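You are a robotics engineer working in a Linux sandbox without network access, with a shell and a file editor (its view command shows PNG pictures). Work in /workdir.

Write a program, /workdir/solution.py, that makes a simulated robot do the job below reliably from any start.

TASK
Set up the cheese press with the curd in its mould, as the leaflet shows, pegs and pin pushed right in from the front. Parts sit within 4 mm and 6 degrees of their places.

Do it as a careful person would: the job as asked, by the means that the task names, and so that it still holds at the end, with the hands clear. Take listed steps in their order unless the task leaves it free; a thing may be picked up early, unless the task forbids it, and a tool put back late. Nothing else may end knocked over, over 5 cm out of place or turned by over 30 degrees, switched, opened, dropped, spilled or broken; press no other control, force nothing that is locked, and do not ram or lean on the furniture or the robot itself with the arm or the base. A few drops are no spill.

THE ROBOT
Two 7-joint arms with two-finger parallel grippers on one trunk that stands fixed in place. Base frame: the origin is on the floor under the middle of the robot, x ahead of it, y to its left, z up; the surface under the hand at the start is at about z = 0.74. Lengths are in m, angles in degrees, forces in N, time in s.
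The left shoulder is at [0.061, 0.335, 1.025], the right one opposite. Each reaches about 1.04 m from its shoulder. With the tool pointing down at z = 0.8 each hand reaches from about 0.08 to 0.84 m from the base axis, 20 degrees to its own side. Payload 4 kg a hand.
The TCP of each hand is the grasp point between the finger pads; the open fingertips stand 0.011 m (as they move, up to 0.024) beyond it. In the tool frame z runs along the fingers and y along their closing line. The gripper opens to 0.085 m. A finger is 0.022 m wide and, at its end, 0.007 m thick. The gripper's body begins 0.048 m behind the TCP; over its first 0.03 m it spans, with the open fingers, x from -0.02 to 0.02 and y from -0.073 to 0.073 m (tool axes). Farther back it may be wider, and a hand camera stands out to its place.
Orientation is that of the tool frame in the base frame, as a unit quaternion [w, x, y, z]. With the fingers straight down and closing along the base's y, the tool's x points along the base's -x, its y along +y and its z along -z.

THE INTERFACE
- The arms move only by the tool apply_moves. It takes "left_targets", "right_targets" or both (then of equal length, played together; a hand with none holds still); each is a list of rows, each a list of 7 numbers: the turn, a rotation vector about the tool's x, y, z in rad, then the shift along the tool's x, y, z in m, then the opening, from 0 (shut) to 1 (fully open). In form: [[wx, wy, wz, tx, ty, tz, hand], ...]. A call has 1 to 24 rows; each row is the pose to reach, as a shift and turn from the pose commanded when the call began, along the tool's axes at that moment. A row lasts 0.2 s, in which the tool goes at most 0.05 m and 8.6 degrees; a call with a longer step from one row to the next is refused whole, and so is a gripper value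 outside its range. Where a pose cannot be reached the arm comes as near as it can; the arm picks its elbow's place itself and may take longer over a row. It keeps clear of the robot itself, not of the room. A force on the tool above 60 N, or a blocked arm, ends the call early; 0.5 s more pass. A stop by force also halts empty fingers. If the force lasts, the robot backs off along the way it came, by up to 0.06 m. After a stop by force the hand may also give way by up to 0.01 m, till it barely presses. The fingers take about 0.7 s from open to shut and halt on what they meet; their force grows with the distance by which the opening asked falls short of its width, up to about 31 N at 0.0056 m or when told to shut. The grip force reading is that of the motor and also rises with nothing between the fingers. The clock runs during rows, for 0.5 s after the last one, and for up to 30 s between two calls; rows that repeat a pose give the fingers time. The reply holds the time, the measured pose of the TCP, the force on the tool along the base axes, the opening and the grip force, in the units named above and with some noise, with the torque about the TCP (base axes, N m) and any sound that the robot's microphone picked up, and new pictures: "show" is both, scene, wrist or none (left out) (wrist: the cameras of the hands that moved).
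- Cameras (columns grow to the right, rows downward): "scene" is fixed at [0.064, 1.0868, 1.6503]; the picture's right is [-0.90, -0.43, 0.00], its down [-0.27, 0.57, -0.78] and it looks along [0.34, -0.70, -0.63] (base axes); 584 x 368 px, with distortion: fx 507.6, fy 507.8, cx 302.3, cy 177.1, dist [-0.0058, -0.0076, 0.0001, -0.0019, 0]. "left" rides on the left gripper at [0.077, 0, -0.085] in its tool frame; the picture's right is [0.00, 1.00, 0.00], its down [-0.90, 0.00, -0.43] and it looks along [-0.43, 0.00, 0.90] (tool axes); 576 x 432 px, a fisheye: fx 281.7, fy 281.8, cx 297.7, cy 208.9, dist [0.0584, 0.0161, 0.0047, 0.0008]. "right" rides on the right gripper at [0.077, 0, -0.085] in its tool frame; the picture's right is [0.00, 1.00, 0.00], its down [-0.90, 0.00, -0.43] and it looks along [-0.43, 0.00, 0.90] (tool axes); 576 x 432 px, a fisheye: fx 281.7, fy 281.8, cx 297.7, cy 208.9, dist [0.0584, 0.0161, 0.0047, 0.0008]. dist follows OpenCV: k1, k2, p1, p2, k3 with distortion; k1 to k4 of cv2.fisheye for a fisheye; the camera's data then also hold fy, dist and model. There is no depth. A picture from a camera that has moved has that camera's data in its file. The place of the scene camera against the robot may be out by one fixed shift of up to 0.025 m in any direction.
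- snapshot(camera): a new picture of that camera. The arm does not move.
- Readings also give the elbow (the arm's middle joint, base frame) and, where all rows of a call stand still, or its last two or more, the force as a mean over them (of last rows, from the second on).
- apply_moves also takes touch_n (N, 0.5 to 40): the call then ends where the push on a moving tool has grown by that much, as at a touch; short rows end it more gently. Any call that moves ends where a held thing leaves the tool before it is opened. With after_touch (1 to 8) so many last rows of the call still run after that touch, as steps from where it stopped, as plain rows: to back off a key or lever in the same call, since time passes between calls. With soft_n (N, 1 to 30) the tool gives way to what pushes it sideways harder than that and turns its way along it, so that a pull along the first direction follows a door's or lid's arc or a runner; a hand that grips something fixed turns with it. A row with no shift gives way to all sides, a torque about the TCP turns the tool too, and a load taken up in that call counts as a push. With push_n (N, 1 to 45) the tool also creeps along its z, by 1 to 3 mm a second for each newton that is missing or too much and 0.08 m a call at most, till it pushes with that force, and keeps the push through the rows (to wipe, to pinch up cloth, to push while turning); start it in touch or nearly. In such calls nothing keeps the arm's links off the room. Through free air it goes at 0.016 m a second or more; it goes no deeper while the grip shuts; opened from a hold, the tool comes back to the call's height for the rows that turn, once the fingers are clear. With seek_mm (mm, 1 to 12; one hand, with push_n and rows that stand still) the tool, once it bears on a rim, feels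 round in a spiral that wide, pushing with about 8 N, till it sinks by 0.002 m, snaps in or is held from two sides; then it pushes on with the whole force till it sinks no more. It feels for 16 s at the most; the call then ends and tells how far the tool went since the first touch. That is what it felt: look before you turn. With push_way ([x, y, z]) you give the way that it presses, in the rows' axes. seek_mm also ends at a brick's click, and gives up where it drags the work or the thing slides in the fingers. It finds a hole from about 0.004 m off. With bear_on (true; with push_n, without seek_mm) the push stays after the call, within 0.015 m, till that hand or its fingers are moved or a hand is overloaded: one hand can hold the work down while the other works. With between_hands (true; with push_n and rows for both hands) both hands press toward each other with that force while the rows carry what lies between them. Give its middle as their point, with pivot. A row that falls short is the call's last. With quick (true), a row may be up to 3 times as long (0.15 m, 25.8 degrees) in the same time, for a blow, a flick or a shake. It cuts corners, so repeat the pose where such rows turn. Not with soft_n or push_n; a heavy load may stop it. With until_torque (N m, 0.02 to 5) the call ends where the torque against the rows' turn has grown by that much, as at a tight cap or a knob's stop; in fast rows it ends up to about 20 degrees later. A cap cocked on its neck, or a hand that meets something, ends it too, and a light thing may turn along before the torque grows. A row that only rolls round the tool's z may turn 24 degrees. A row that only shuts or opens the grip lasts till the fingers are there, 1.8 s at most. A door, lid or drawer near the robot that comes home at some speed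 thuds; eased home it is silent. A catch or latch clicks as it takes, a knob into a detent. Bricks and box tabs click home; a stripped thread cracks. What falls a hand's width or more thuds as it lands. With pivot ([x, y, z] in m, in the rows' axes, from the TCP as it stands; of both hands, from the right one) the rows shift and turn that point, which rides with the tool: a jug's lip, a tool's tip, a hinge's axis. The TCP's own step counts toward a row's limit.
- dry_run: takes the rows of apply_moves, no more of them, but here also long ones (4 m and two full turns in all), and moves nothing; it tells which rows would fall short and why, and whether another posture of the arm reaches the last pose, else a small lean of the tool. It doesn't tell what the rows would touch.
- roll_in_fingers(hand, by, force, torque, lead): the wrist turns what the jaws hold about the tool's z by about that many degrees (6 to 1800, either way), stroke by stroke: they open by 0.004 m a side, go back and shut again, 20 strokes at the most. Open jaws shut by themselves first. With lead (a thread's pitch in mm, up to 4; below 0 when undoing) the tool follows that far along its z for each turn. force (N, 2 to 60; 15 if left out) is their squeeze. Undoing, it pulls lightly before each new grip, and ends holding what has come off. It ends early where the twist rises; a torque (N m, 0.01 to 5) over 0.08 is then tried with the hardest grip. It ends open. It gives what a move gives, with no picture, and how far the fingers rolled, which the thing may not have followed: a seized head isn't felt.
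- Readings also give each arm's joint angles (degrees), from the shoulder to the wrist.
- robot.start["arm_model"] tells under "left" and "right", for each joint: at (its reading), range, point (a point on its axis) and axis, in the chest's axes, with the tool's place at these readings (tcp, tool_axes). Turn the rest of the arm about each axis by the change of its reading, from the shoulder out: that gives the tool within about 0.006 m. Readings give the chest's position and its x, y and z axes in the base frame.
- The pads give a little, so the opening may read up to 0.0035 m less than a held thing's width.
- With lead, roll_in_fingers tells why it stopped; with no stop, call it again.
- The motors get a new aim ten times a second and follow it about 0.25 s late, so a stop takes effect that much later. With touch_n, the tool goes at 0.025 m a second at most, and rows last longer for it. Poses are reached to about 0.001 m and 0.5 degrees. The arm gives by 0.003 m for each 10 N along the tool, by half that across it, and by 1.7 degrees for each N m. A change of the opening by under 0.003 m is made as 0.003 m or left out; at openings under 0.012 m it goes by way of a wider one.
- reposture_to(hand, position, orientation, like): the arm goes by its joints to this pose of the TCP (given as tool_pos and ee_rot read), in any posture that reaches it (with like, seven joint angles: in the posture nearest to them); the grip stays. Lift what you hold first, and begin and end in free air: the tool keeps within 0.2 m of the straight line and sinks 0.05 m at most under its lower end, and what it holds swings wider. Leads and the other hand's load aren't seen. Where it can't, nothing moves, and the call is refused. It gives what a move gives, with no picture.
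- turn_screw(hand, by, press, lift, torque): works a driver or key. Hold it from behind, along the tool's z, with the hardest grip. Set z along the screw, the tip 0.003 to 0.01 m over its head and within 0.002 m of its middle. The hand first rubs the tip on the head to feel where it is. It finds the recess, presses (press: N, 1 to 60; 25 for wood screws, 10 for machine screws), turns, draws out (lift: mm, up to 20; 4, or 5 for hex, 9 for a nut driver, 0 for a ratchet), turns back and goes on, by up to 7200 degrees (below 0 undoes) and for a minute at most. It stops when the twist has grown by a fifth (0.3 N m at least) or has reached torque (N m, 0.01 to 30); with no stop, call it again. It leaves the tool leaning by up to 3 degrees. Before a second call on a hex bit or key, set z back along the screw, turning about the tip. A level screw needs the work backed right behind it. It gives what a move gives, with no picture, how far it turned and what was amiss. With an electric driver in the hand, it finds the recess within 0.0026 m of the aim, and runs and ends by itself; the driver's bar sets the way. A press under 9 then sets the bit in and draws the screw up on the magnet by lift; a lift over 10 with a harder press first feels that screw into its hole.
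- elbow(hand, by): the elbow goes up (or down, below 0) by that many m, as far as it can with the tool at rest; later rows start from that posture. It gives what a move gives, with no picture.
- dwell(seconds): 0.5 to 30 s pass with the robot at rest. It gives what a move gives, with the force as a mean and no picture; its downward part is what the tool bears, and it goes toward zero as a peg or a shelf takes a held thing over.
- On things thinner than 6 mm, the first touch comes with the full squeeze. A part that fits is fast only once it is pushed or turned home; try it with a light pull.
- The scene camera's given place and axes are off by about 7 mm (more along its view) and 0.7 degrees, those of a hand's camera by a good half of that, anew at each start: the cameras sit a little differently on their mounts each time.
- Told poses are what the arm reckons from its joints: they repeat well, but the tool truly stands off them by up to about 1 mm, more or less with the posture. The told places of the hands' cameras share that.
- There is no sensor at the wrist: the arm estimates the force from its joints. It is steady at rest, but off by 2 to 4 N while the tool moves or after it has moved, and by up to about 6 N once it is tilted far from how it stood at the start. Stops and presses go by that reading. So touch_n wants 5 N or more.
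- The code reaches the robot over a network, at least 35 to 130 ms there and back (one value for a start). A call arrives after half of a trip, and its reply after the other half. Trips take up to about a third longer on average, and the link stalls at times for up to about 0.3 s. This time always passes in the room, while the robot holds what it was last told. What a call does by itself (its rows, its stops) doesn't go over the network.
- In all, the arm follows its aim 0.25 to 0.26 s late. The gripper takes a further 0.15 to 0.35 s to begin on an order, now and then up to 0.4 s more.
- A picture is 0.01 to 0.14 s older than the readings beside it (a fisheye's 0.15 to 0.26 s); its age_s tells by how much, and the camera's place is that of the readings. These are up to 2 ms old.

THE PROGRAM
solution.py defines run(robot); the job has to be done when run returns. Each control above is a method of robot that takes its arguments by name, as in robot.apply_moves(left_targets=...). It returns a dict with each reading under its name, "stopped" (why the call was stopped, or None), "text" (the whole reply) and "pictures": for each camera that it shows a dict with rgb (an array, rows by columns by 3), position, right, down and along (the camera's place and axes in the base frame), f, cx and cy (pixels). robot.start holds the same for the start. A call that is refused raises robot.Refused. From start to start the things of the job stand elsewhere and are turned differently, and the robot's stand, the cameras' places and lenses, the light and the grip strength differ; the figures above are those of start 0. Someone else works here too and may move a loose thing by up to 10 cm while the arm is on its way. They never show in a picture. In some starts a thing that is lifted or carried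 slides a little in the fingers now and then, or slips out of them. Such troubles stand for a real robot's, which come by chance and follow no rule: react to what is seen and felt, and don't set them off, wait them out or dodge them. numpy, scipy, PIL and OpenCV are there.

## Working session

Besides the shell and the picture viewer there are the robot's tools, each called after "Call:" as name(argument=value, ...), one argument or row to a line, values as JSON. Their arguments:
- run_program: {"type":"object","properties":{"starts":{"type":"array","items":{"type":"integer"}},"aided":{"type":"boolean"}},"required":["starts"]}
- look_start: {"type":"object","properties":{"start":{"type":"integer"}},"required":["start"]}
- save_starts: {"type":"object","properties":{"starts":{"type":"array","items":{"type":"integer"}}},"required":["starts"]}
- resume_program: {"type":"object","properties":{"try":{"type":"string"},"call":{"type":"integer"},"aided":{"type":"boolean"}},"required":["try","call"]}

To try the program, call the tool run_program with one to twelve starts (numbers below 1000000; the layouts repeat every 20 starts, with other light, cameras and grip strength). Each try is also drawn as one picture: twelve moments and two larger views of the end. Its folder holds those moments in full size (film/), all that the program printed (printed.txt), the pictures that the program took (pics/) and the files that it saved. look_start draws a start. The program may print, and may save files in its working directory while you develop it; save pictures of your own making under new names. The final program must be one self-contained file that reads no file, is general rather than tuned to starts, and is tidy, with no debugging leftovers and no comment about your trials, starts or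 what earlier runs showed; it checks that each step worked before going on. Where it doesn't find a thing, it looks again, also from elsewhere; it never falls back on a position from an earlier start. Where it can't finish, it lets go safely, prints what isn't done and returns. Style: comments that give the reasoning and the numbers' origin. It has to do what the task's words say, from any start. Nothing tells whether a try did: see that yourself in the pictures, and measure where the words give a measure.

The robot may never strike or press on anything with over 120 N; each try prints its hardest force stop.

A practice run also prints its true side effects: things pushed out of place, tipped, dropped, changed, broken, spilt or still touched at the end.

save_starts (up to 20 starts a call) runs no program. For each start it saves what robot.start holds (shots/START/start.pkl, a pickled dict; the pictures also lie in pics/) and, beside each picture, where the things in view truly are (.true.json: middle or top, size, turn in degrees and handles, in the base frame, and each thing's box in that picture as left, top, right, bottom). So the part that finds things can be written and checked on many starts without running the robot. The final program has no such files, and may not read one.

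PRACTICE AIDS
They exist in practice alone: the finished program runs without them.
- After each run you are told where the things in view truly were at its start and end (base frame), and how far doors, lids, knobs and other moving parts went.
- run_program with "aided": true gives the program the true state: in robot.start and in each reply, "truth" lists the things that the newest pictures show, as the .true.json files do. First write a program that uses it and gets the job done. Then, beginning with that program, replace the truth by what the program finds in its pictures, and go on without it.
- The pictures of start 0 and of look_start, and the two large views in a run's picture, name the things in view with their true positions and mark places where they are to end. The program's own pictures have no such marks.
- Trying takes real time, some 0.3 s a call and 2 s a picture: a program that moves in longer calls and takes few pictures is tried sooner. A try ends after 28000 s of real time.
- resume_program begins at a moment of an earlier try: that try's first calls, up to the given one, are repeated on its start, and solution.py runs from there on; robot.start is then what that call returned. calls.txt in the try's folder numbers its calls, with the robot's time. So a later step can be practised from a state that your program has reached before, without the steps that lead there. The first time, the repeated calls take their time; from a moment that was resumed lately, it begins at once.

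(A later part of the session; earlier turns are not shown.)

```bash
cd /workdir && wc -l src/*.py && cat src/b_parts.py
```

```text
   267 src/a_geom.py
   271 src/b_parts.py
   254 src/c_sight.py
   101 src/d_find.py
   171 src/e_arm.py
   198 src/f_bench.py
   217 src/g_plan.py
   440 src/h_skill.py
    21 src/i_run.py
  1940 total


# ---------------------------------------------------------------- the hand

DOWN = turn("y", 180)                          # fingers straight down, camera toward the robot
MOUNT = shift(0.077, 0, -0.085) @ turn("y", -25.5) @ turn("z", 90)    # the camera in the tool frame
OPEN = 85.0                                    # mm
PAD = 11.0                                     # half a finger's width, mm


def tip_reach(width):
    """How far the fingertips stand beyond the TCP (mm): they swing on links of 57.5 mm."""
    return 10.8 + np.sqrt(57.5 ** 2 - (37 - (OPEN - width) / 2) ** 2) - 44


def link(start, end, half_width, half_thickness):
    """A bar of the finger linkage between two points (y, z) of the tool frame."""
    dy, dz = np.subtract(end, start)
    T = shift(0, *np.array(start) * MM) @ turn("x", np.degrees(np.arctan2(dz, dy)))
    return Box((-half_width, half_width), (-3, np.hypot(dy, dz) + 3), (-half_thickness, half_thickness), T=T)


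@lru_cache(maxsize=None)
def hand_shapes(width, grown=0.0):
    """The fingertips and the rest of the hand at an opening (mm), as measured in pictures of
    one hand taken by the other. A `grown` hand is the one that its own camera sees."""
    y, tip, g = width / 2, tip_reach(width), grown
    knuckle = np.interp(width, (0, OPEN), (55, 62)), np.interp(width, (0, OPEN), (-62, -88))
    tips, rest = [], [Box((-19 - g, 19 + g), (-20, 20), (-100, -47 + g)),         # palm
                      Box((-19, 19), (-40, 40), (-100, -65))]
    if not grown:
        rest += [Lathe([(0, -360), (52, -360), (52, -260), (39, -150), (38, -97), (0, -97)]),    # wrist
                 Box((-55, -30), (-19, 19), (-121, -80)),                         # cable housing
                 Box((35, 81), (-47, 47), (-160, -134)),                          # the arm's sensor head
                 Box((38, 99), (-16, 16), (-122, -80))]                           # camera and bracket
    for s in (-1, 1):
        tips += [Box((-PAD - g, PAD + g), (s * (y - g / 2), s * (y + 7 + g)), (tip - 38, tip + g)),
                 Box((-8 - g, 8 + g), (s * (y + 6), s * (y + 11.5 + g)), (tip - 38, tip - 7 + g))]
        rest += [Box((-14 - g, 14 + g), (s * (y + 2 - g), s * (y + 32 + g)), (tip - 52, tip - 37 + g)),
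                 link((s * (y + 25), tip - 46), (s * knuckle[0], knuckle[1]), 14 + g, 7 + g),
                 link((s * knuckle[0], knuckle[1]), (s * 30, -84), 14, 7),
                 link((s * (y + 8), tip - 45), (s * 13, -76), 19.5 + g, 6.5 + g)]
    return Shape(tips), Shape(rest)


# The open finger pads: a target for the camera that is fixed in the tool frame.
PADS = Shape([Box((-10.9, 10.9), (s * 42.57, s * 49.15), (-26.3, 10.9)) for s in (-1, 1)])


class Grasp:
    """The hand's pose in a part's frame (or in `base`), closing along its y.

    The point (x, z) lies on the pads' middle line, `depth` from their tips (all in mm). With
    `lean` the wrist moves toward -x; the camera is on the -x side, or with `flip` on the +x side."""

    def __init__(self, width, x, z, lean=0, flip=False, depth=0, base=np.eye(4), cost=0.0):
        self.T = base @ at(x, 0, z) @ turn("y", -lean) @ turn("z", 180 * flip) @ DOWN @ at(z=depth - tip_reach(width))
        self.width, self.opening, self.cost = width, min(width + 16, OPEN), cost


def top_grasp(width, x, z, lean=0, flip=False, base=np.eye(4), cost=0.0):
    """A grasp from above, with the fingertips' lowest corners at the height z."""
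    return Grasp(width, x, z + PAD * abs(np.sin(np.radians(lean))), lean, flip, 0, base, cost + abs(lean) / 25)


def round_grasps(width, z):
    """Across an upright round part. A leaning pad is moved on, so that its low corner stays near the part."""
    return [top_grasp(width, 5 if lean else 0, z, lean, flip)
            for lean, flip in ((0, False), (18, False), (18, True), (35, True))]


def slanted_grasps(width, z, depth, leans=(45, 135), x=0, hiding=0):
    """Grasps that serve both while a part stands and while it lies, to turn it from one to the other."""
    return [Grasp(width, x, z, lean, flip, depth, cost=2.5 + hiding * flip) for lean in leans for flip in (False, True)]


def makeshift(grasps):
    """Grasps that only serve to get a dropped part out of an awkward spot. The fingers open less for them."""
    for grasp in grasps:
        grasp.opening, grasp.cost = min(grasp.width + 8, OPEN), grasp.cost + 14
    return grasps


# ---------------------------------------------------------------- the press and its parts
# All sizes are in mm and were measured by fitting these shapes to close-up pictures.
# In the frame's axes x runs to the right (seen from the front), y to the back and z up
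# from the table, with the origin under the middle of the base.

MID_X, MID_Y = -55.05, 32.65                   # the middle of the platform
POSTS = MID_X - 75, MID_X + 75                 # the tall post and the short one
BASE_Z, PLATFORM_Z, SHOULDER_Z, PEG_Z, PIN_Z = 18.8, 52.6, 159.5, 179.7, 221.9
SPIKE_X = 270.0                                # from the lever's pivot to the spike for the weights


def frame_shape():
    solids = [Box((-164.8, 164.8), (-97.35, 97.35), (0, BASE_Z), True, 1.6),
              Box((MID_X - 57.7, MID_X + 57.7), (MID_Y - 58, MID_Y + 58), (BASE_Z, PLATFORM_Z), False, 0.5),
              Lathe([(28.75, BASE_Z, 0), (28.75, 24.7), (23.4, 24.7), (23.4, BASE_Z, 0)], (MID_X, -59.1, 0))]
    marks, cleat = [], ((PLATFORM_Z, 58.1), False, 0.75)
    for s, x, top, holes in ((-1, POSTS[0], 236, (PEG_Z, PIN_Z)), (1, POSTS[1], 208.7, (PEG_Z,))):
        # A post, its tenon, and the flat of the tenon's chamfered top.
        for half_x, half_y, z, bevel in ((13.15, 17, (BASE_Z, SHOULDER_Z), 2.4), (7, 7, (SHOULDER_Z, top - 4.4), 0.3),
                                         (4.1, 4.1, (top - 0.5, top), 0)):
            solids.append(Box((x - half_x, x + half_x), (MID_Y - half_y, MID_Y + half_y), z, False, bevel))
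        solids.append(Box((MID_X + s * 50.35, MID_X + s * 57.2), (MID_Y - 30.15, MID_Y + 30.15), *cleat))
        for t in (-1, 1):
            solids.append(Box((MID_X + s * 20.5, MID_X + s * 44.55), (MID_Y + t * 50.35, MID_Y + t * 57.2), *cleat))
            marks += [round_hole(3.4, (x, MID_Y + t * 7, z), "y") for z in holes]
    return Shape(solids, marks)


def pot_shape(foot, rim, bore, height, floor, floor_z):
    return Shape([Lathe([(0, 0), (foot, 0), (rim, height), (bore, height), (floor, floor_z), (0, floor_z)])])


def pan_shape():
    out, inner, wall = 48.8, 45.9, (3.2, 16)
    solids = [Box((-out, out), (-out, out), (0, 3.2)), Box((-out, out), (inner, out), wall, False)]
    for s in (-1, 1):
        solids += [Box((s * inner, s * out), (-out, out), wall, False),
                   Box((s * 6.8, s * out), (-out, -inner), wall, False),
                   Box((s * 6.8, s * 8.7), (-77.4, -out), (0, 8.8))]            # the spout's cheeks
        solids += [Lathe([(3, 3.2), (1.5, 9, 0), (0, 9)], (s * 29.2, t * 29.2, 0)) for t in (-1, 1)]
    return Shape(solids)


def curd_shape(width=53.2):
    """The curd is soft: the fingers flatten all of it to their opening."""
    return Shape([Lathe([(0, 0), (24, 0, 0), (26.6, 4.5), (26.6, 28, 0), (25.7, 32), (0, 33.5)], squash=width / 53.2)])


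def peg_shape(head, half, bevel, radius, length):
    """Along x, with the origin where the shaft leaves the head."""
    return Shape([Box((-head, 0), (-half, half), (-half, half), True, bevel),
                  Lathe([(radius, 0, 0), (radius, length - 3.2, 0), (1.1, length), (0, length)], axis="x")])


def lever_shape():
    """Along x, with the origin under the pivot."""
    solids = [Box((16.1, 292), (-7.55, 7.55), (0, 19.3), True, 0.3),
              Lathe([(0, 19.3), (14.9, 19.3), (14.9, 22.2), (3.2, 22.2, 0), (3.2, 60, 0), (1.5, 63.3), (0, 63.3)],
                    (SPIKE_X, 0, 0))]
    solids += [Box((-12.9, 40), (s * 7.55, s * 13.6), (0, 19.3), True, 0.3) for s in (-1, 1)]
    return Shape(solids, [round_hole(3.5, (0, y, 10), "y") for y in (-13.6, -7.55, 7.55, 13.6)])


def weight_shape(radius, height):
    return Shape([Lathe([(4.1, 0, 0), (radius, 0), (radius, height), (4.1, height), (4.1, 0, 0)])])


class Kind:
    """What is known of a part beforehand.

    `seat` is its pose in the frame of the part it goes `on`; it gets there along `way` (in its
    own axes) from `travel` mm off. `alike` lists the turns that leave it the same, `rests` the ways
    in which it can lie on the table, the usual one first. At its seat the fingertips have to stay
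    `rim` mm behind its origin. It is pushed up to `push` mm past its seat, to be sure that it is home.
    A part that fits tightly `binds` so many mm short of its seat, and has a `backing`: a face of the
    press, so many mm on, to squeeze it against. In its seat a part has the `play` given (mm, degrees)."""

    def __init__(self, name, shape, colour, on=None, seat=None, travel=0, grasps=(), alike=np.eye(4)[None],
                 rests=(np.eye(4),), way=(0, 0, -1), rim=1.5, push=1.0, binds=0, backing=0, yaws=(0, 360),
                 play=(0.7, 0.7, 0.3, 0.2, 0.2, 0.5)):
        self.name, self.shape, self.colour, self.on, self.seat = name, shape, colour, on, seat
        self.travel, self.grasps, self.alike, self.way = travel, grasps, alike, np.array(way, float)
        self.rests = [shift(z=-carry(T, shape.corners)[:, 2].min()) @ T for T in rests]
        self.rim, self.push, self.binds, self.backing, self.yaws, self.play = rim, push, binds, backing, yaws, play
        self.round = alike is ROUND
        self.span = backing - shape.lo[0] / MM         # from the backing to the end of the head, once it is home

    def stands(self, T):
        """Whether a round part has its axis upright, so that its yaw means nothing."""
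        return self.round and abs(T[2, 2]) > 0.99


def tipped(*angles):
    return [turn("y", a) for a in angles]


# Colours are ranges of lightness, redness, yellowness and contrast: see View.tints.
ANY, NEUTRAL = (-9, 9), (-0.05, 0.08)
WOOD = (-0.8, 0.6), (0.11, 0.28), (0.16, 0.4), ANY
BRASS = ANY, (0.06, 0.4), (0.38, 9), ANY
YELLOW = ANY, (0.08, 0.4), (0.6, 9), ANY
CREAM = (-0.35, 9), (-0.02, 0.115), (0.14, 0.4), ANY
TAN = ANY, (0, 0.22), (0.14, 0.7), ANY         # cream in the liner's yellow light
BROWN = (-1.3, -0.25), (0.08, 0.4), (0.02, 0.32), ANY
BLUE = ANY, (-9, 0), (-9, -0.11), ANY
RED = ANY, (0.45, 9), ANY, ANY
GREEN = ANY, (-9, -0.08), (0.07, 9), ANY
BLACK = (-9, -0.45), NEUTRAL, NEUTRAL, ANY
WHITE = (0.1, 9), NEUTRAL, (-0.03, 0.11), (0.04, 9)    # unlike the wall, it has detail
STEEL = ANY, NEUTRAL, NEUTRAL, (0.06, 9)       # as grey as the table: only its edges show

ROUND = np.array([turn("z", a) for a in range(0, 360, 15)])
# A peg may be rolled by half of the 6 degrees allowed, which adds 15 mm to the arm's reach.
SQUARE = np.array([turn("x", a + roll) for a in range(0, 360, 90) for roll in (0, -3, 3)])
BOTH_WAYS = (False, True)

# The pads stay 2.5 mm behind the head's face, so that the head, not a finger, meets the wood.
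PEG_GRASPS = [top_grasp(14, -2.5 - PAD * np.cos(np.radians(lean)), -5, lean, flip, cost=cost)
              for lean, flip, cost in ((0, False, 0.9), (15, False, 0), (30, False, 0),
                                       (30, True, 0.8), (45, True, 0.8), (60, True, 0.8), (0, True, 5), (15, True, 3))]
PEG_GRASPS += slanted_grasps(14, 3, 0, [-45, -25], x=-10)
# By the shaft, or from end to end: the peg is 55.5 mm long and the pin 58.7.
PEG_GRASPS += makeshift([top_grasp(width, x, -4.5, 0, flip, base) for flip in BOTH_WAYS for width, x, base in (
    (6, 18, np.eye(4)), *((57, x, at(8.5) @ turn("z", 90)) for x in (-7, 0, 7)))])
PEG_SHAPE = peg_shape(19.7, 6.92, 1.4, 2.93, 35.8)

# A part that has been dropped may lie on its side, tipped by 90 degrees less its taper, or upside down.
FRAME = Kind("frame", frame_shape(), WOOD)
UPRIGHTS = Shape(FRAME.shape.solids[1:])       # the frame without its base
CUP = Kind("whey cup", pot_shape(21.8, 25.7, 22.7, 31, 19.5, 3.9), BLUE, "frame", at(MID_X, -59.1, 19.8), 14,
           round_grasps(51.5, 11) + slanted_grasps(50, 17, 8, [45]) + slanted_grasps(49, 12, 8, [135]),
           ROUND, tipped(0, 82.8, 180), rim=6.5)
# Too wide for the jaws, the pan is taken by its back wall, between the two cleats there.
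PAN = Kind("drip pan", pan_shape(), STEEL, "frame", at(MID_X, MID_Y, 53.4), 13,
           [top_grasp(3, 0, 5, lean, flip, at(y=47.4)) for lean in (0, -18, 18) for flip in BOTH_WAYS])
MOULD = Kind("mould", pot_shape(34.7, 37.7, 34.2, 50, 31.4, 5), WHITE, "drip pan", at(z=4), 20,
             round_grasps(75.5, 30) + slanted_grasps(74, 25, 8), ROUND, tipped(0, 86.6, 180), rim=14)
# The fingers fit neither between liner and mould nor between curd and liner: they stop above the
# rim, and the part sinks the rest of the way.
LINER = Kind("liner", pot_shape(30.2, 33.9, 30.7, 58, 28.4, 3.5), YELLOW, "mould", at(z=4.3), 53,
             round_grasps(68, 44) + slanted_grasps(66, 29, 8), ROUND, tipped(0, 86.4, 180), rim=47.7)
CURD = Kind("curd", curd_shape(), CREAM, "liner", at(z=4), 64,
            round_grasps(53, 9) + slanted_grasps(53, 19, 10, [45]), ROUND, tipped(0, 90), rim=57)
FOLLOWER = Kind("follower", Shape([Lathe([(0, 0), (27.85, 0), (27.85, 6.5), (13.2, 6.5, 0), (13.2, 33.1),
                                          (11.1, 33.1), (8.65, 28.7), (0, 28.7)])]), RED, "liner", at(z=38.2), 28,
                round_grasps(26, 16) + slanted_grasps(26, 24, 3, [60]) + slanted_grasps(55.5, 3, 8, [150]),
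                ROUND, tipped(0, 118.8, 180), rim=12, push=0.5)
BAR = Kind("guide bar", Shape([Box((-96.7, 96.7), (-16.95, 16.95), (-8, 8))],
                              [hole for z in (-8, 8) for hole in (round_hole(8.65, (0, 0, z)),
                                                                  square_hole(7.6, (-75, 0, z)),
                                                                  square_hole(7.6, (75, 0, z)))]), WOOD,
           "frame", at(MID_X, MID_Y, SHOULDER_Z + 8), 84,
           [top_grasp(34, 0, -5.5, lean) for lean in (0, -18, 18, -35)]
           + makeshift([top_grasp(34, x, -5.5) for x in (-60, 60)] + [top_grasp(16, 0, 9, base=turn("x", 90))]),
           np.array([turn("z", a) @ turn("x", b) for a in (0, 180) for b in (0, 180)]),
           [turn("x", a) for a in (0, 50, 90)], rim=-20)    # off its edge and let go at 50 degrees, it falls flat
# A peg is home when its head meets the guide bar's front.
PEGS = [Kind(name, PEG_SHAPE, BROWN, "frame", at(x, MID_Y - 17.2, PEG_Z) @ turn("z", 90), 34,
             PEG_GRASPS, SQUARE, tipped(0, -90), way=(1, 0, 0), rim=-15, binds=22.8, backing=34.2)
        for name, x in zip(("left peg", "right peg"), POSTS)]
# It stands on its head. Taken by the shaft it is laid down, and then taken up by the head,
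# preferably so that the head doesn't hide the shaft from the camera.
PLUNGER = Kind("plunger", Shape([Lathe([(0, 0), (6.6, 0), (8, 2.3, 0), (8, 69.4, 0), (14.95, 69.4), (14.95, 82),
                                        (0, 82)])]), WOOD, "guide bar", at(z=-38), 53,
               slanted_grasps(16, 45, 4, (125, 135, 145)) + slanted_grasps(30, 76, 7, (35, 45, 55), hiding=2.5)
               + makeshift(slanted_grasps(16, 20, 5, [90]) + slanted_grasps(16, 45, 5, [90])
                           + [top_grasp(12.6, 0, 10, 0, flip, at(z=75.7) @ turn("x", 90)) for flip in BOTH_WAYS]),
               ROUND, tipped(180, 84.2))
# Until it is pinned, the lever rests on the plunger and the short post, with its fork 2 mm high.
PINNED = at(POSTS[0], MID_Y, PIN_Z - 10) @ turn("y", 0.7)
LEVER = Kind("lever", lever_shape(), WOOD, "frame", at(POSTS[0], MID_Y, PIN_Z - 8) @ turn("y", 1.9), 30,
             [top_grasp(15, 110, 3, lean, flip, cost=1.5 * flip) for lean in (0, -18, 18, -35) for flip in BOTH_WAYS]
             + makeshift([top_grasp(15, x, 3, 0, flip) for x in (65, 160, 210) for flip in BOTH_WAYS]
                         + [Grasp(6.4, 0, 44, lean, flip, 7, at(SPIKE_X) @ turn("z", 90))    # by the spike
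                            for lean in (-45, 45) for flip in BOTH_WAYS]),
             rests=[turn("x", a) for a in (0, -90, 90)], rim=-20, push=0, play=(1.2, 0.25, 1, 0.3, 0.6, 0.5))
PIN = Kind("pivot pin", peg_shape(20.3, 6.8, 1.0, 3.0, 38.4), BRASS, "lever", at(0, -13.9, 10) @ turn("z", 90), 46,
           PEG_GRASPS, SQUARE, tipped(0, -90), way=(1, 0, 0), rim=-15, binds=35.3, backing=27.5)
# The weights are let go just above their seats, since a push there would tip the press.
LARGE = Kind("large weight", weight_shape(23.6, 15.5), BLACK, "lever", at(SPIKE_X, 0, 22.3), 48,
             round_grasps(47.5, 2.5) + makeshift(slanted_grasps(47.5, 8, 5, [45])), ROUND, tipped(0, 90), push=-1)
SMALL = Kind("small weight", weight_shape(16.6, 13.5), BRASS, "lever", at(SPIKE_X, 0, 38.3), 32,
             round_grasps(33.5, 2.5) + makeshift(slanted_grasps(33.5, 7, 5, [45])), ROUND, tipped(0, 90), push=-1)
STEPS = [CUP, PAN, MOULD, LINER, CURD, FOLLOWER, BAR, *PEGS, PLUNGER, LEVER, PIN, LARGE, SMALL]

# Things that are only in the way. The leaflet, an A3 sheet, faces the robot and leans back by 27 degrees.
SAUCER = Kind("saucer", Shape([Lathe([(0, 0), (30, 0, 0), (42.7, 8.5), (30, 4, 0), (0, 4)])]), GREEN, alike=ROUND)
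LEAFLET = Kind("leaflet", Shape([Box((-210, 210), (0, 2), (0, 297), T=turn("x", -27))]), WHITE, yaws=(-130, -45))
```

```bash
cd /workdir && cat src/g_plan.py && cat tmp/t27.py
```

```text
# ---------------------------------------------------------------- choosing hand and grasp
# Costs have no unit: 1 stands for a little strain, lean or crowding; inf means that it can't be done.

class Place:
    """Where a part is to go: its seat on another body or, with `on` None, a pose on the table."""

    def __init__(self, kind, on, T):
        self.kind, self.on, self.T = kind, on, T
        if on:
            self.own_way, self.travel, self.rim, self.push = kind.way, kind.travel * MM, kind.rim * MM, kind.push * MM
        else:
            heights = carry(T, kind.shape.corners)[:, 2]
            self.own_way, self.travel, self.push = -T[2, :3], np.ptp(heights) + 10 * MM, MM
            self.rim = TABLE_Z + MM - T[2, 3]
        self.standoff = self.travel + 12 * MM          # leaves room for a part that has slid in the fingers

    @property
    def world(self):
        return self.on.world @ self.T if self.on else self.T

    @property
    def way(self):
        return self.world[:3, :3] @ self.own_way

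    def tool(self, held, back):
        """The tool pose at which a held part is `back` short of its place."""
        return moved(self.world @ inv(held.T), -self.way * back)

    def short(self, held):
        """How far a held part is short of its place."""
        return (self.world - held.world)[:3, 3] @ self.way

    def across(self, offset):
        """A shift across the way in, given as two lengths in mm."""
        side = unit(np.cross(self.way, UP if abs(self.way[2]) < 0.5 else self.world[:3, 0]))
        return np.array(offset) * MM @ [side, np.cross(side, self.way)]

    def drop(self, in_part, width):
        """How far short of its place a part has to be let go, if the hand is at `in_part` on it."""
        return np.maximum(self.rim - lowest_tip(in_part, width, -self.own_way), 0)


def lowest_tip(T, width, up=UP):
    """For tool poses: the height of the fingertips' lowest corner along `up`."""
    x, y, z, tcp = np.moveaxis(up @ T[..., :3, :], -1, 0)
    return tcp + (tip_reach(width) * z - PAD * abs(x) - width / 2 * abs(y)) * MM


def release_opening(width):
    return min(width + 9, OPEN)


def hover_height(body, T):
    """How far above a grasp the fingertips clear the part, with a good view of it."""
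    skin = carry(body.world, body.shape.skin)
    top = skin[length(skin[:, :2] - T[:2, 3]) < 0.07, 2].max()
    return max(top - lowest_tip(T, OPEN) + 25 * MM, 45 * MM)


def easiest(arm, room, poses, back, opening, extra, limit):
    """The cost and the index of the easiest of several tool poses, if that is under `limit`.
    The hand comes from above to the pose shifted by `back`, then goes straight in."""
    strain = np.maximum(arm.strain(poses), arm.strain(shift(*back) @ poses))
    extra = extra + 4 * arm.failures(shift(*back) @ poses)
    turning = angle_between(poses[:, :3, 0], arm.aim[:3, 0])
    usable = (strain < 1) & (angle_between(poses[:, :3, 2], -UP) < 65)
    costs = np.where(usable, extra + 3 * strain ** 2 + turning / 500 + 6 * abs(poses[:, 2, 1]), np.inf)
    path = ([back * s for s in np.linspace(0, 1, int(length(back) / 0.018) + 2)]
            + [back + UP * h for h in (0.025, 0.05, 0.08, 0.12)])
    best = np.inf, None
    for k in np.argsort(costs):
        crowding = 0
        for offset in path:
            if costs[k] + crowding >= limit:
                break
            space = room.round_hand(moved(poses[k], offset), opening)
            crowding = max(crowding, 2.5 * ((ROOMY - space) / (ROOMY - TIGHT)) ** 2 if space >= TIGHT else np.inf)
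        if costs[k] + crowding < limit:
            best = limit, _ = costs[k] + crowding, k
    return best


def easiest_pick(arm, room, body, grasp, limit=np.inf):
    """The cost of a grasp, and which of the part's `alike` turns it is best made at."""
    poses = body.world @ body.kind.alike @ grasp.T
    lowest = lowest_tip(poses, grasp.width)
    back = UP * hover_height(body, poses[poses[:, 2, 2].argmin()])
    return easiest(arm, room, poses, back, grasp.opening, np.where(lowest > TABLE_Z + 0.8 * MM, 0, np.inf), limit)


def easiest_put(arm, room, place, in_part, width, limit=np.inf):
    """The same for putting a part that is held at `in_part`. A fall costs too."""
    in_part = place.kind.alike @ in_part
    drops = place.drop(in_part, width)
    poses = place.world @ in_part
    poses[:, :3, 3] -= np.outer(drops, place.way)
    needless = np.maximum(drops - max(place.rim - 9 * MM, 0), 0)
    back = -place.way * (place.standoff - drops[poses[:, 2, 2].argmin()])
    return easiest(arm, room, poses, back, release_opening(width),
                   np.where(needless < 15 * MM, needless / (4 * MM), np.inf), limit)


ASIDE = PAD + 4.5      # mm: a pad this far off a peg's axis still meets its head, but not its tip


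def clamp(kind, width, lean, flip, aside):
    """The tool pose, in the frame of a peg's seat, with one pad on the backing and the other `width`
    in front of it. `aside` moves the pads down and sideways, off the peg's axis."""
    base = at(kind.backing - width / 2) @ turn("z", 90)
    x, _, z = carry(turn("y", -lean), (-np.sign(lean) * aside, 0, 0))
    return Grasp(width, x, z, lean, flip, 9, base).T


def easiest_clamp(seat, width, room, arms):
    """The arm, lean and flip for squeezing a peg home from an opening of `width`."""
    kind = seat.kind

    def cost(arm, lean, flip, limit):
        poses = [(seat.world @ clamp(kind, w, lean, flip, aside), w) for aside, w in ((0, width), (ASIDE, kind.span))]
        return sum(easiest(arm, room, T[None], -0.05 * T[:3, 2], release_opening(w), 0, limit)[0] for T, w in poses)

    return cheapest([(abs(lean) / 25, arm, lean, flip) for lean in (20, -20, 35, -35, 50, -50)
                     for arm in arms for flip in BOTH_WAYS], cost)


def holding_poses(helper, room, seat, pusher, pushing, spare=0):
    """Poses of the shut fingers on the frame's base, with their costs and the best first, for holding
    the press down while the other hand pushes a part to its seat and ends at the pose `pushing`.
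    Poses that cost `spare` more than the best are of no interest."""
    frame, bones, found = seat.on.chain()[-1].world, pusher.bones(pushing), []
    room = Room([room.points[room.points[:, 2] > TABLE_Z + (BASE_Z + 2) * MM]])    # the base is meant to be touched
    room = room.with_hand(pushing, 25).with_hand(moved(pushing, -seat.way * seat.standoff), 25)
    line = carry(inv(frame), seat.world[:3, 3])[0] / MM
    stances = np.array([turn("z", yaw) @ top_grasp(0, 0, BASE_Z + 2, lean).T
                        for lean in (0, -20, 20, -35, 35) for yaw in range(0, 360, 30)])
    for y, x in itertools.product((-40, -72, 0), (90, 135, 45, 0, -110, -140)):
        poses = frame @ at(x, y) @ stances
        apart = length(helper.bones(poses)[:, :, None] - bones).min(axis=(1, 2))
        # Far from the line of the push the press would swivel. Held at y = -40 it stands a push
        # of 33 N and a pull of 19 N without tipping. The arms are 0.1 m thick.
        extra = (((x - line) / 150) ** 2 + ((y + 40) / 30) ** 2 + angle_between(poses[:, :3, 2], -UP) / 25
                 + np.where(apart > 0.12, np.maximum(0.2 - apart, 0) / 0.03, np.inf))
        cost, k = easiest(helper, room, poses, UP * 0.03, 0, extra, found[0][0] + spare if found else np.inf)
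        if k is not None:
            found = sorted([*found, (cost, poses[k])], key=lambda option: option[0])
    return found


def cheapest(options, extra, limit=np.inf):
    """The option (cost, ...) that costs least with extra(..., limit) added; `options` are sorted."""
    best = (np.inf,) + (None,) * (len(options[0]) - 1 if options else 1)
    for cost, *rest in options:
        if cost >= limit:
            break
        total = cost + extra(*rest, limit - cost)
        if total < limit:
            best, limit = (total, *rest), total
    return best


def table_places(body, room):
    """Ways to lay a part down clear of everything else, with a cost for not being upright."""
    kind = body.kind
    here = [] if body.parent else [carry(body.T, kind.shape.middle)[:2]]
    for spot, rest in itertools.product(here + room.spots, kind.rests):
        centred = moved(rest, carry(rest, kind.shape.middle) * (-1, -1, 0))
        for yaw in [0] if kind.stands(rest) else range(0, 360, 30):
            T = shift(*spot, TABLE_Z) @ turn("z", yaw) @ centred
            if (within(carry(T, kind.shape.corners), (0.27, -0.56), (0.74, 0.56)).all()
                    and room.gap(kind.shape, T, table=False) > 12 * MM):
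                yield angle_between(rest[:3, 2], UP) / 30, Place(kind, None, T)


RELAY = 3.0            # the cost of laying a part down on the way, to take it anew


def next_move(body, seat, room, arms):
    """The arm, the grasp and the place for a part's next move: to its seat if that can be done well,
    else to a place on the table from where it can."""
    def rated(cost):
        options = [(grasp.cost / 2 + cost(arm, grasp), arm, grasp) for arm in arms for grasp in body.kind.grasps]
        return sorted((o for o in options if o[0] < np.inf), key=lambda o: o[0])

    def seating(arm, grasp):
        cost, k = easiest_put(arm, room, seat, grasp.T, grasp.width)
        if body.kind.binds and k is not None:
            T = seat.world @ body.kind.alike[k] @ grasp.T
            # A hand that leans toward the post would meet it before the peg is home.
            holds = T[:3, 2] @ seat.way > -0.01 and holding_poses(arms[arm is arms[0]], room, seat, arm, T)
            return cost + holds[0][0] if holds else np.inf
        return cost

    picks, puts = rated(lambda arm, grasp: easiest_pick(arm, room, body, grasp)[0]), rated(seating)
    if not picks or not puts:
        raise NoWay(f"no hand can get at the {body.kind.name}" + ("'s place" if picks else ""))
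    put_costs = {(arm, grasp): cost for cost, arm, grasp in puts}
    best = *cheapest(picks, lambda arm, grasp, _: put_costs.get((arm, grasp), np.inf)), seat
    least = picks[0][0] + RELAY + puts[0][0]
    for tipping, place in table_places(body, room) if best[0] > least + 0.5 else ():
        laid, spare = Body(body.shape, place.T, None, body.kind), best[0] - RELAY
        onward = cheapest(puts, lambda arm, grasp, limit: easiest_pick(arm, room, laid, grasp, limit)[0],
                          spare - picks[0][0])[0]
        # A part that lies upside down needs two relays; the first one only has to bring it nearer to upright.
        if tipping < angle_between(body.world[:3, 2], UP) / 30 - 1:
            onward = min(onward, 30 + tipping)
        cost, arm, grasp = cheapest(
            picks, lambda arm, grasp, limit: easiest_put(arm, room, place, grasp.T, grasp.width, limit)[0],
            spare - onward if onward < np.inf else 0)
        if arm:
            best = cost + RELAY + onward, arm, grasp, place
        if best[0] < least + 0.5:
            break
    if best[1] is None:
        raise NoWay(f"no hand can take the {body.kind.name} to its place")
    return best[1:]
"""random dropped poses: can the planner get the part to its seat?  t27.py layout n [kind...]"""
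from t8 import *
n,N=int(sys.argv[1]),int(sys.argv[2]); only=sys.argv[3:]
b=bench_for(n); rng=np.random.default_rng(n)
for kind in STEPS:
    body=b.things[kind]; seat=Place(kind,b.things[KINDS[kind.on]],kind.seat); room=b.room(body); start=carry(body.T,kind.shape.middle)
    if kind is not PEGS[1] and (not only or any(o in kind.name for o in only)):
      for r,rest in enumerate(kind.rests):
        if kind is BAR and r==1: continue
        res=[]; t0=time.time()
        for near in [0,1]*N:
            for _ in range(3000):
                c=moved(rest,carry(rest,kind.shape.middle)*(-1,-1,0)); s=rng.uniform(0,1)
                p=start[:2]*(1-s)+s*seat.world[:2,3]+rng.normal(0,0.07,2)
                T=shift(*p,TABLE_Z)@turn('z',rng.uniform(0,360)*(not kind.stands(rest)))@c; g=room.gap(kind.shape,T,table=False)
                inside=b.things[FRAME].shape.distances(carry(inv(b.things[FRAME].T)@T,kind.shape.middle[None]+0),0.02)[0]<0.001 or within(carry(inv(b.things[FRAME].T)@T,kind.shape.middle[None]),(-.165,-.097),(.165,.097))[0]
                if not inside and carry(T,kind.shape.corners)[:,0].min()>0.21 and (0.0005<g<0.012 if near else g>=0.0199): break
            body.T=T; out=''
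            for hop in range(4):
                try: arm,g,place=next_move(body,seat,room,b.arms)
                except NoWay as e: out+='X' if 'get at' in str(e) else 'Y'; out+=f'({p[0]:.2f},{p[1]:.2f})'; break
                out+=f'{kind.grasps.index(g)}'+('' if place is seat else '>')
                if place is seat: break
                body.T=place.T
                if kind is BAR and 0.5<place.T[2,2]<0.9: body.T=shift(*place.T[:2,3],TABLE_Z)@turn('z',heading(place.T[:3,0]))@kind.rests[0]
            else: out+='LOOP'
            res.append(out)
        print(n,kind.name[-6:],r,' '.join(res[::2]),'|',' '.join(res[1::2]),f'{time.time()-t0:.0f}s',flush=True)
    body.T,body.parent=seat.T,seat.on
```

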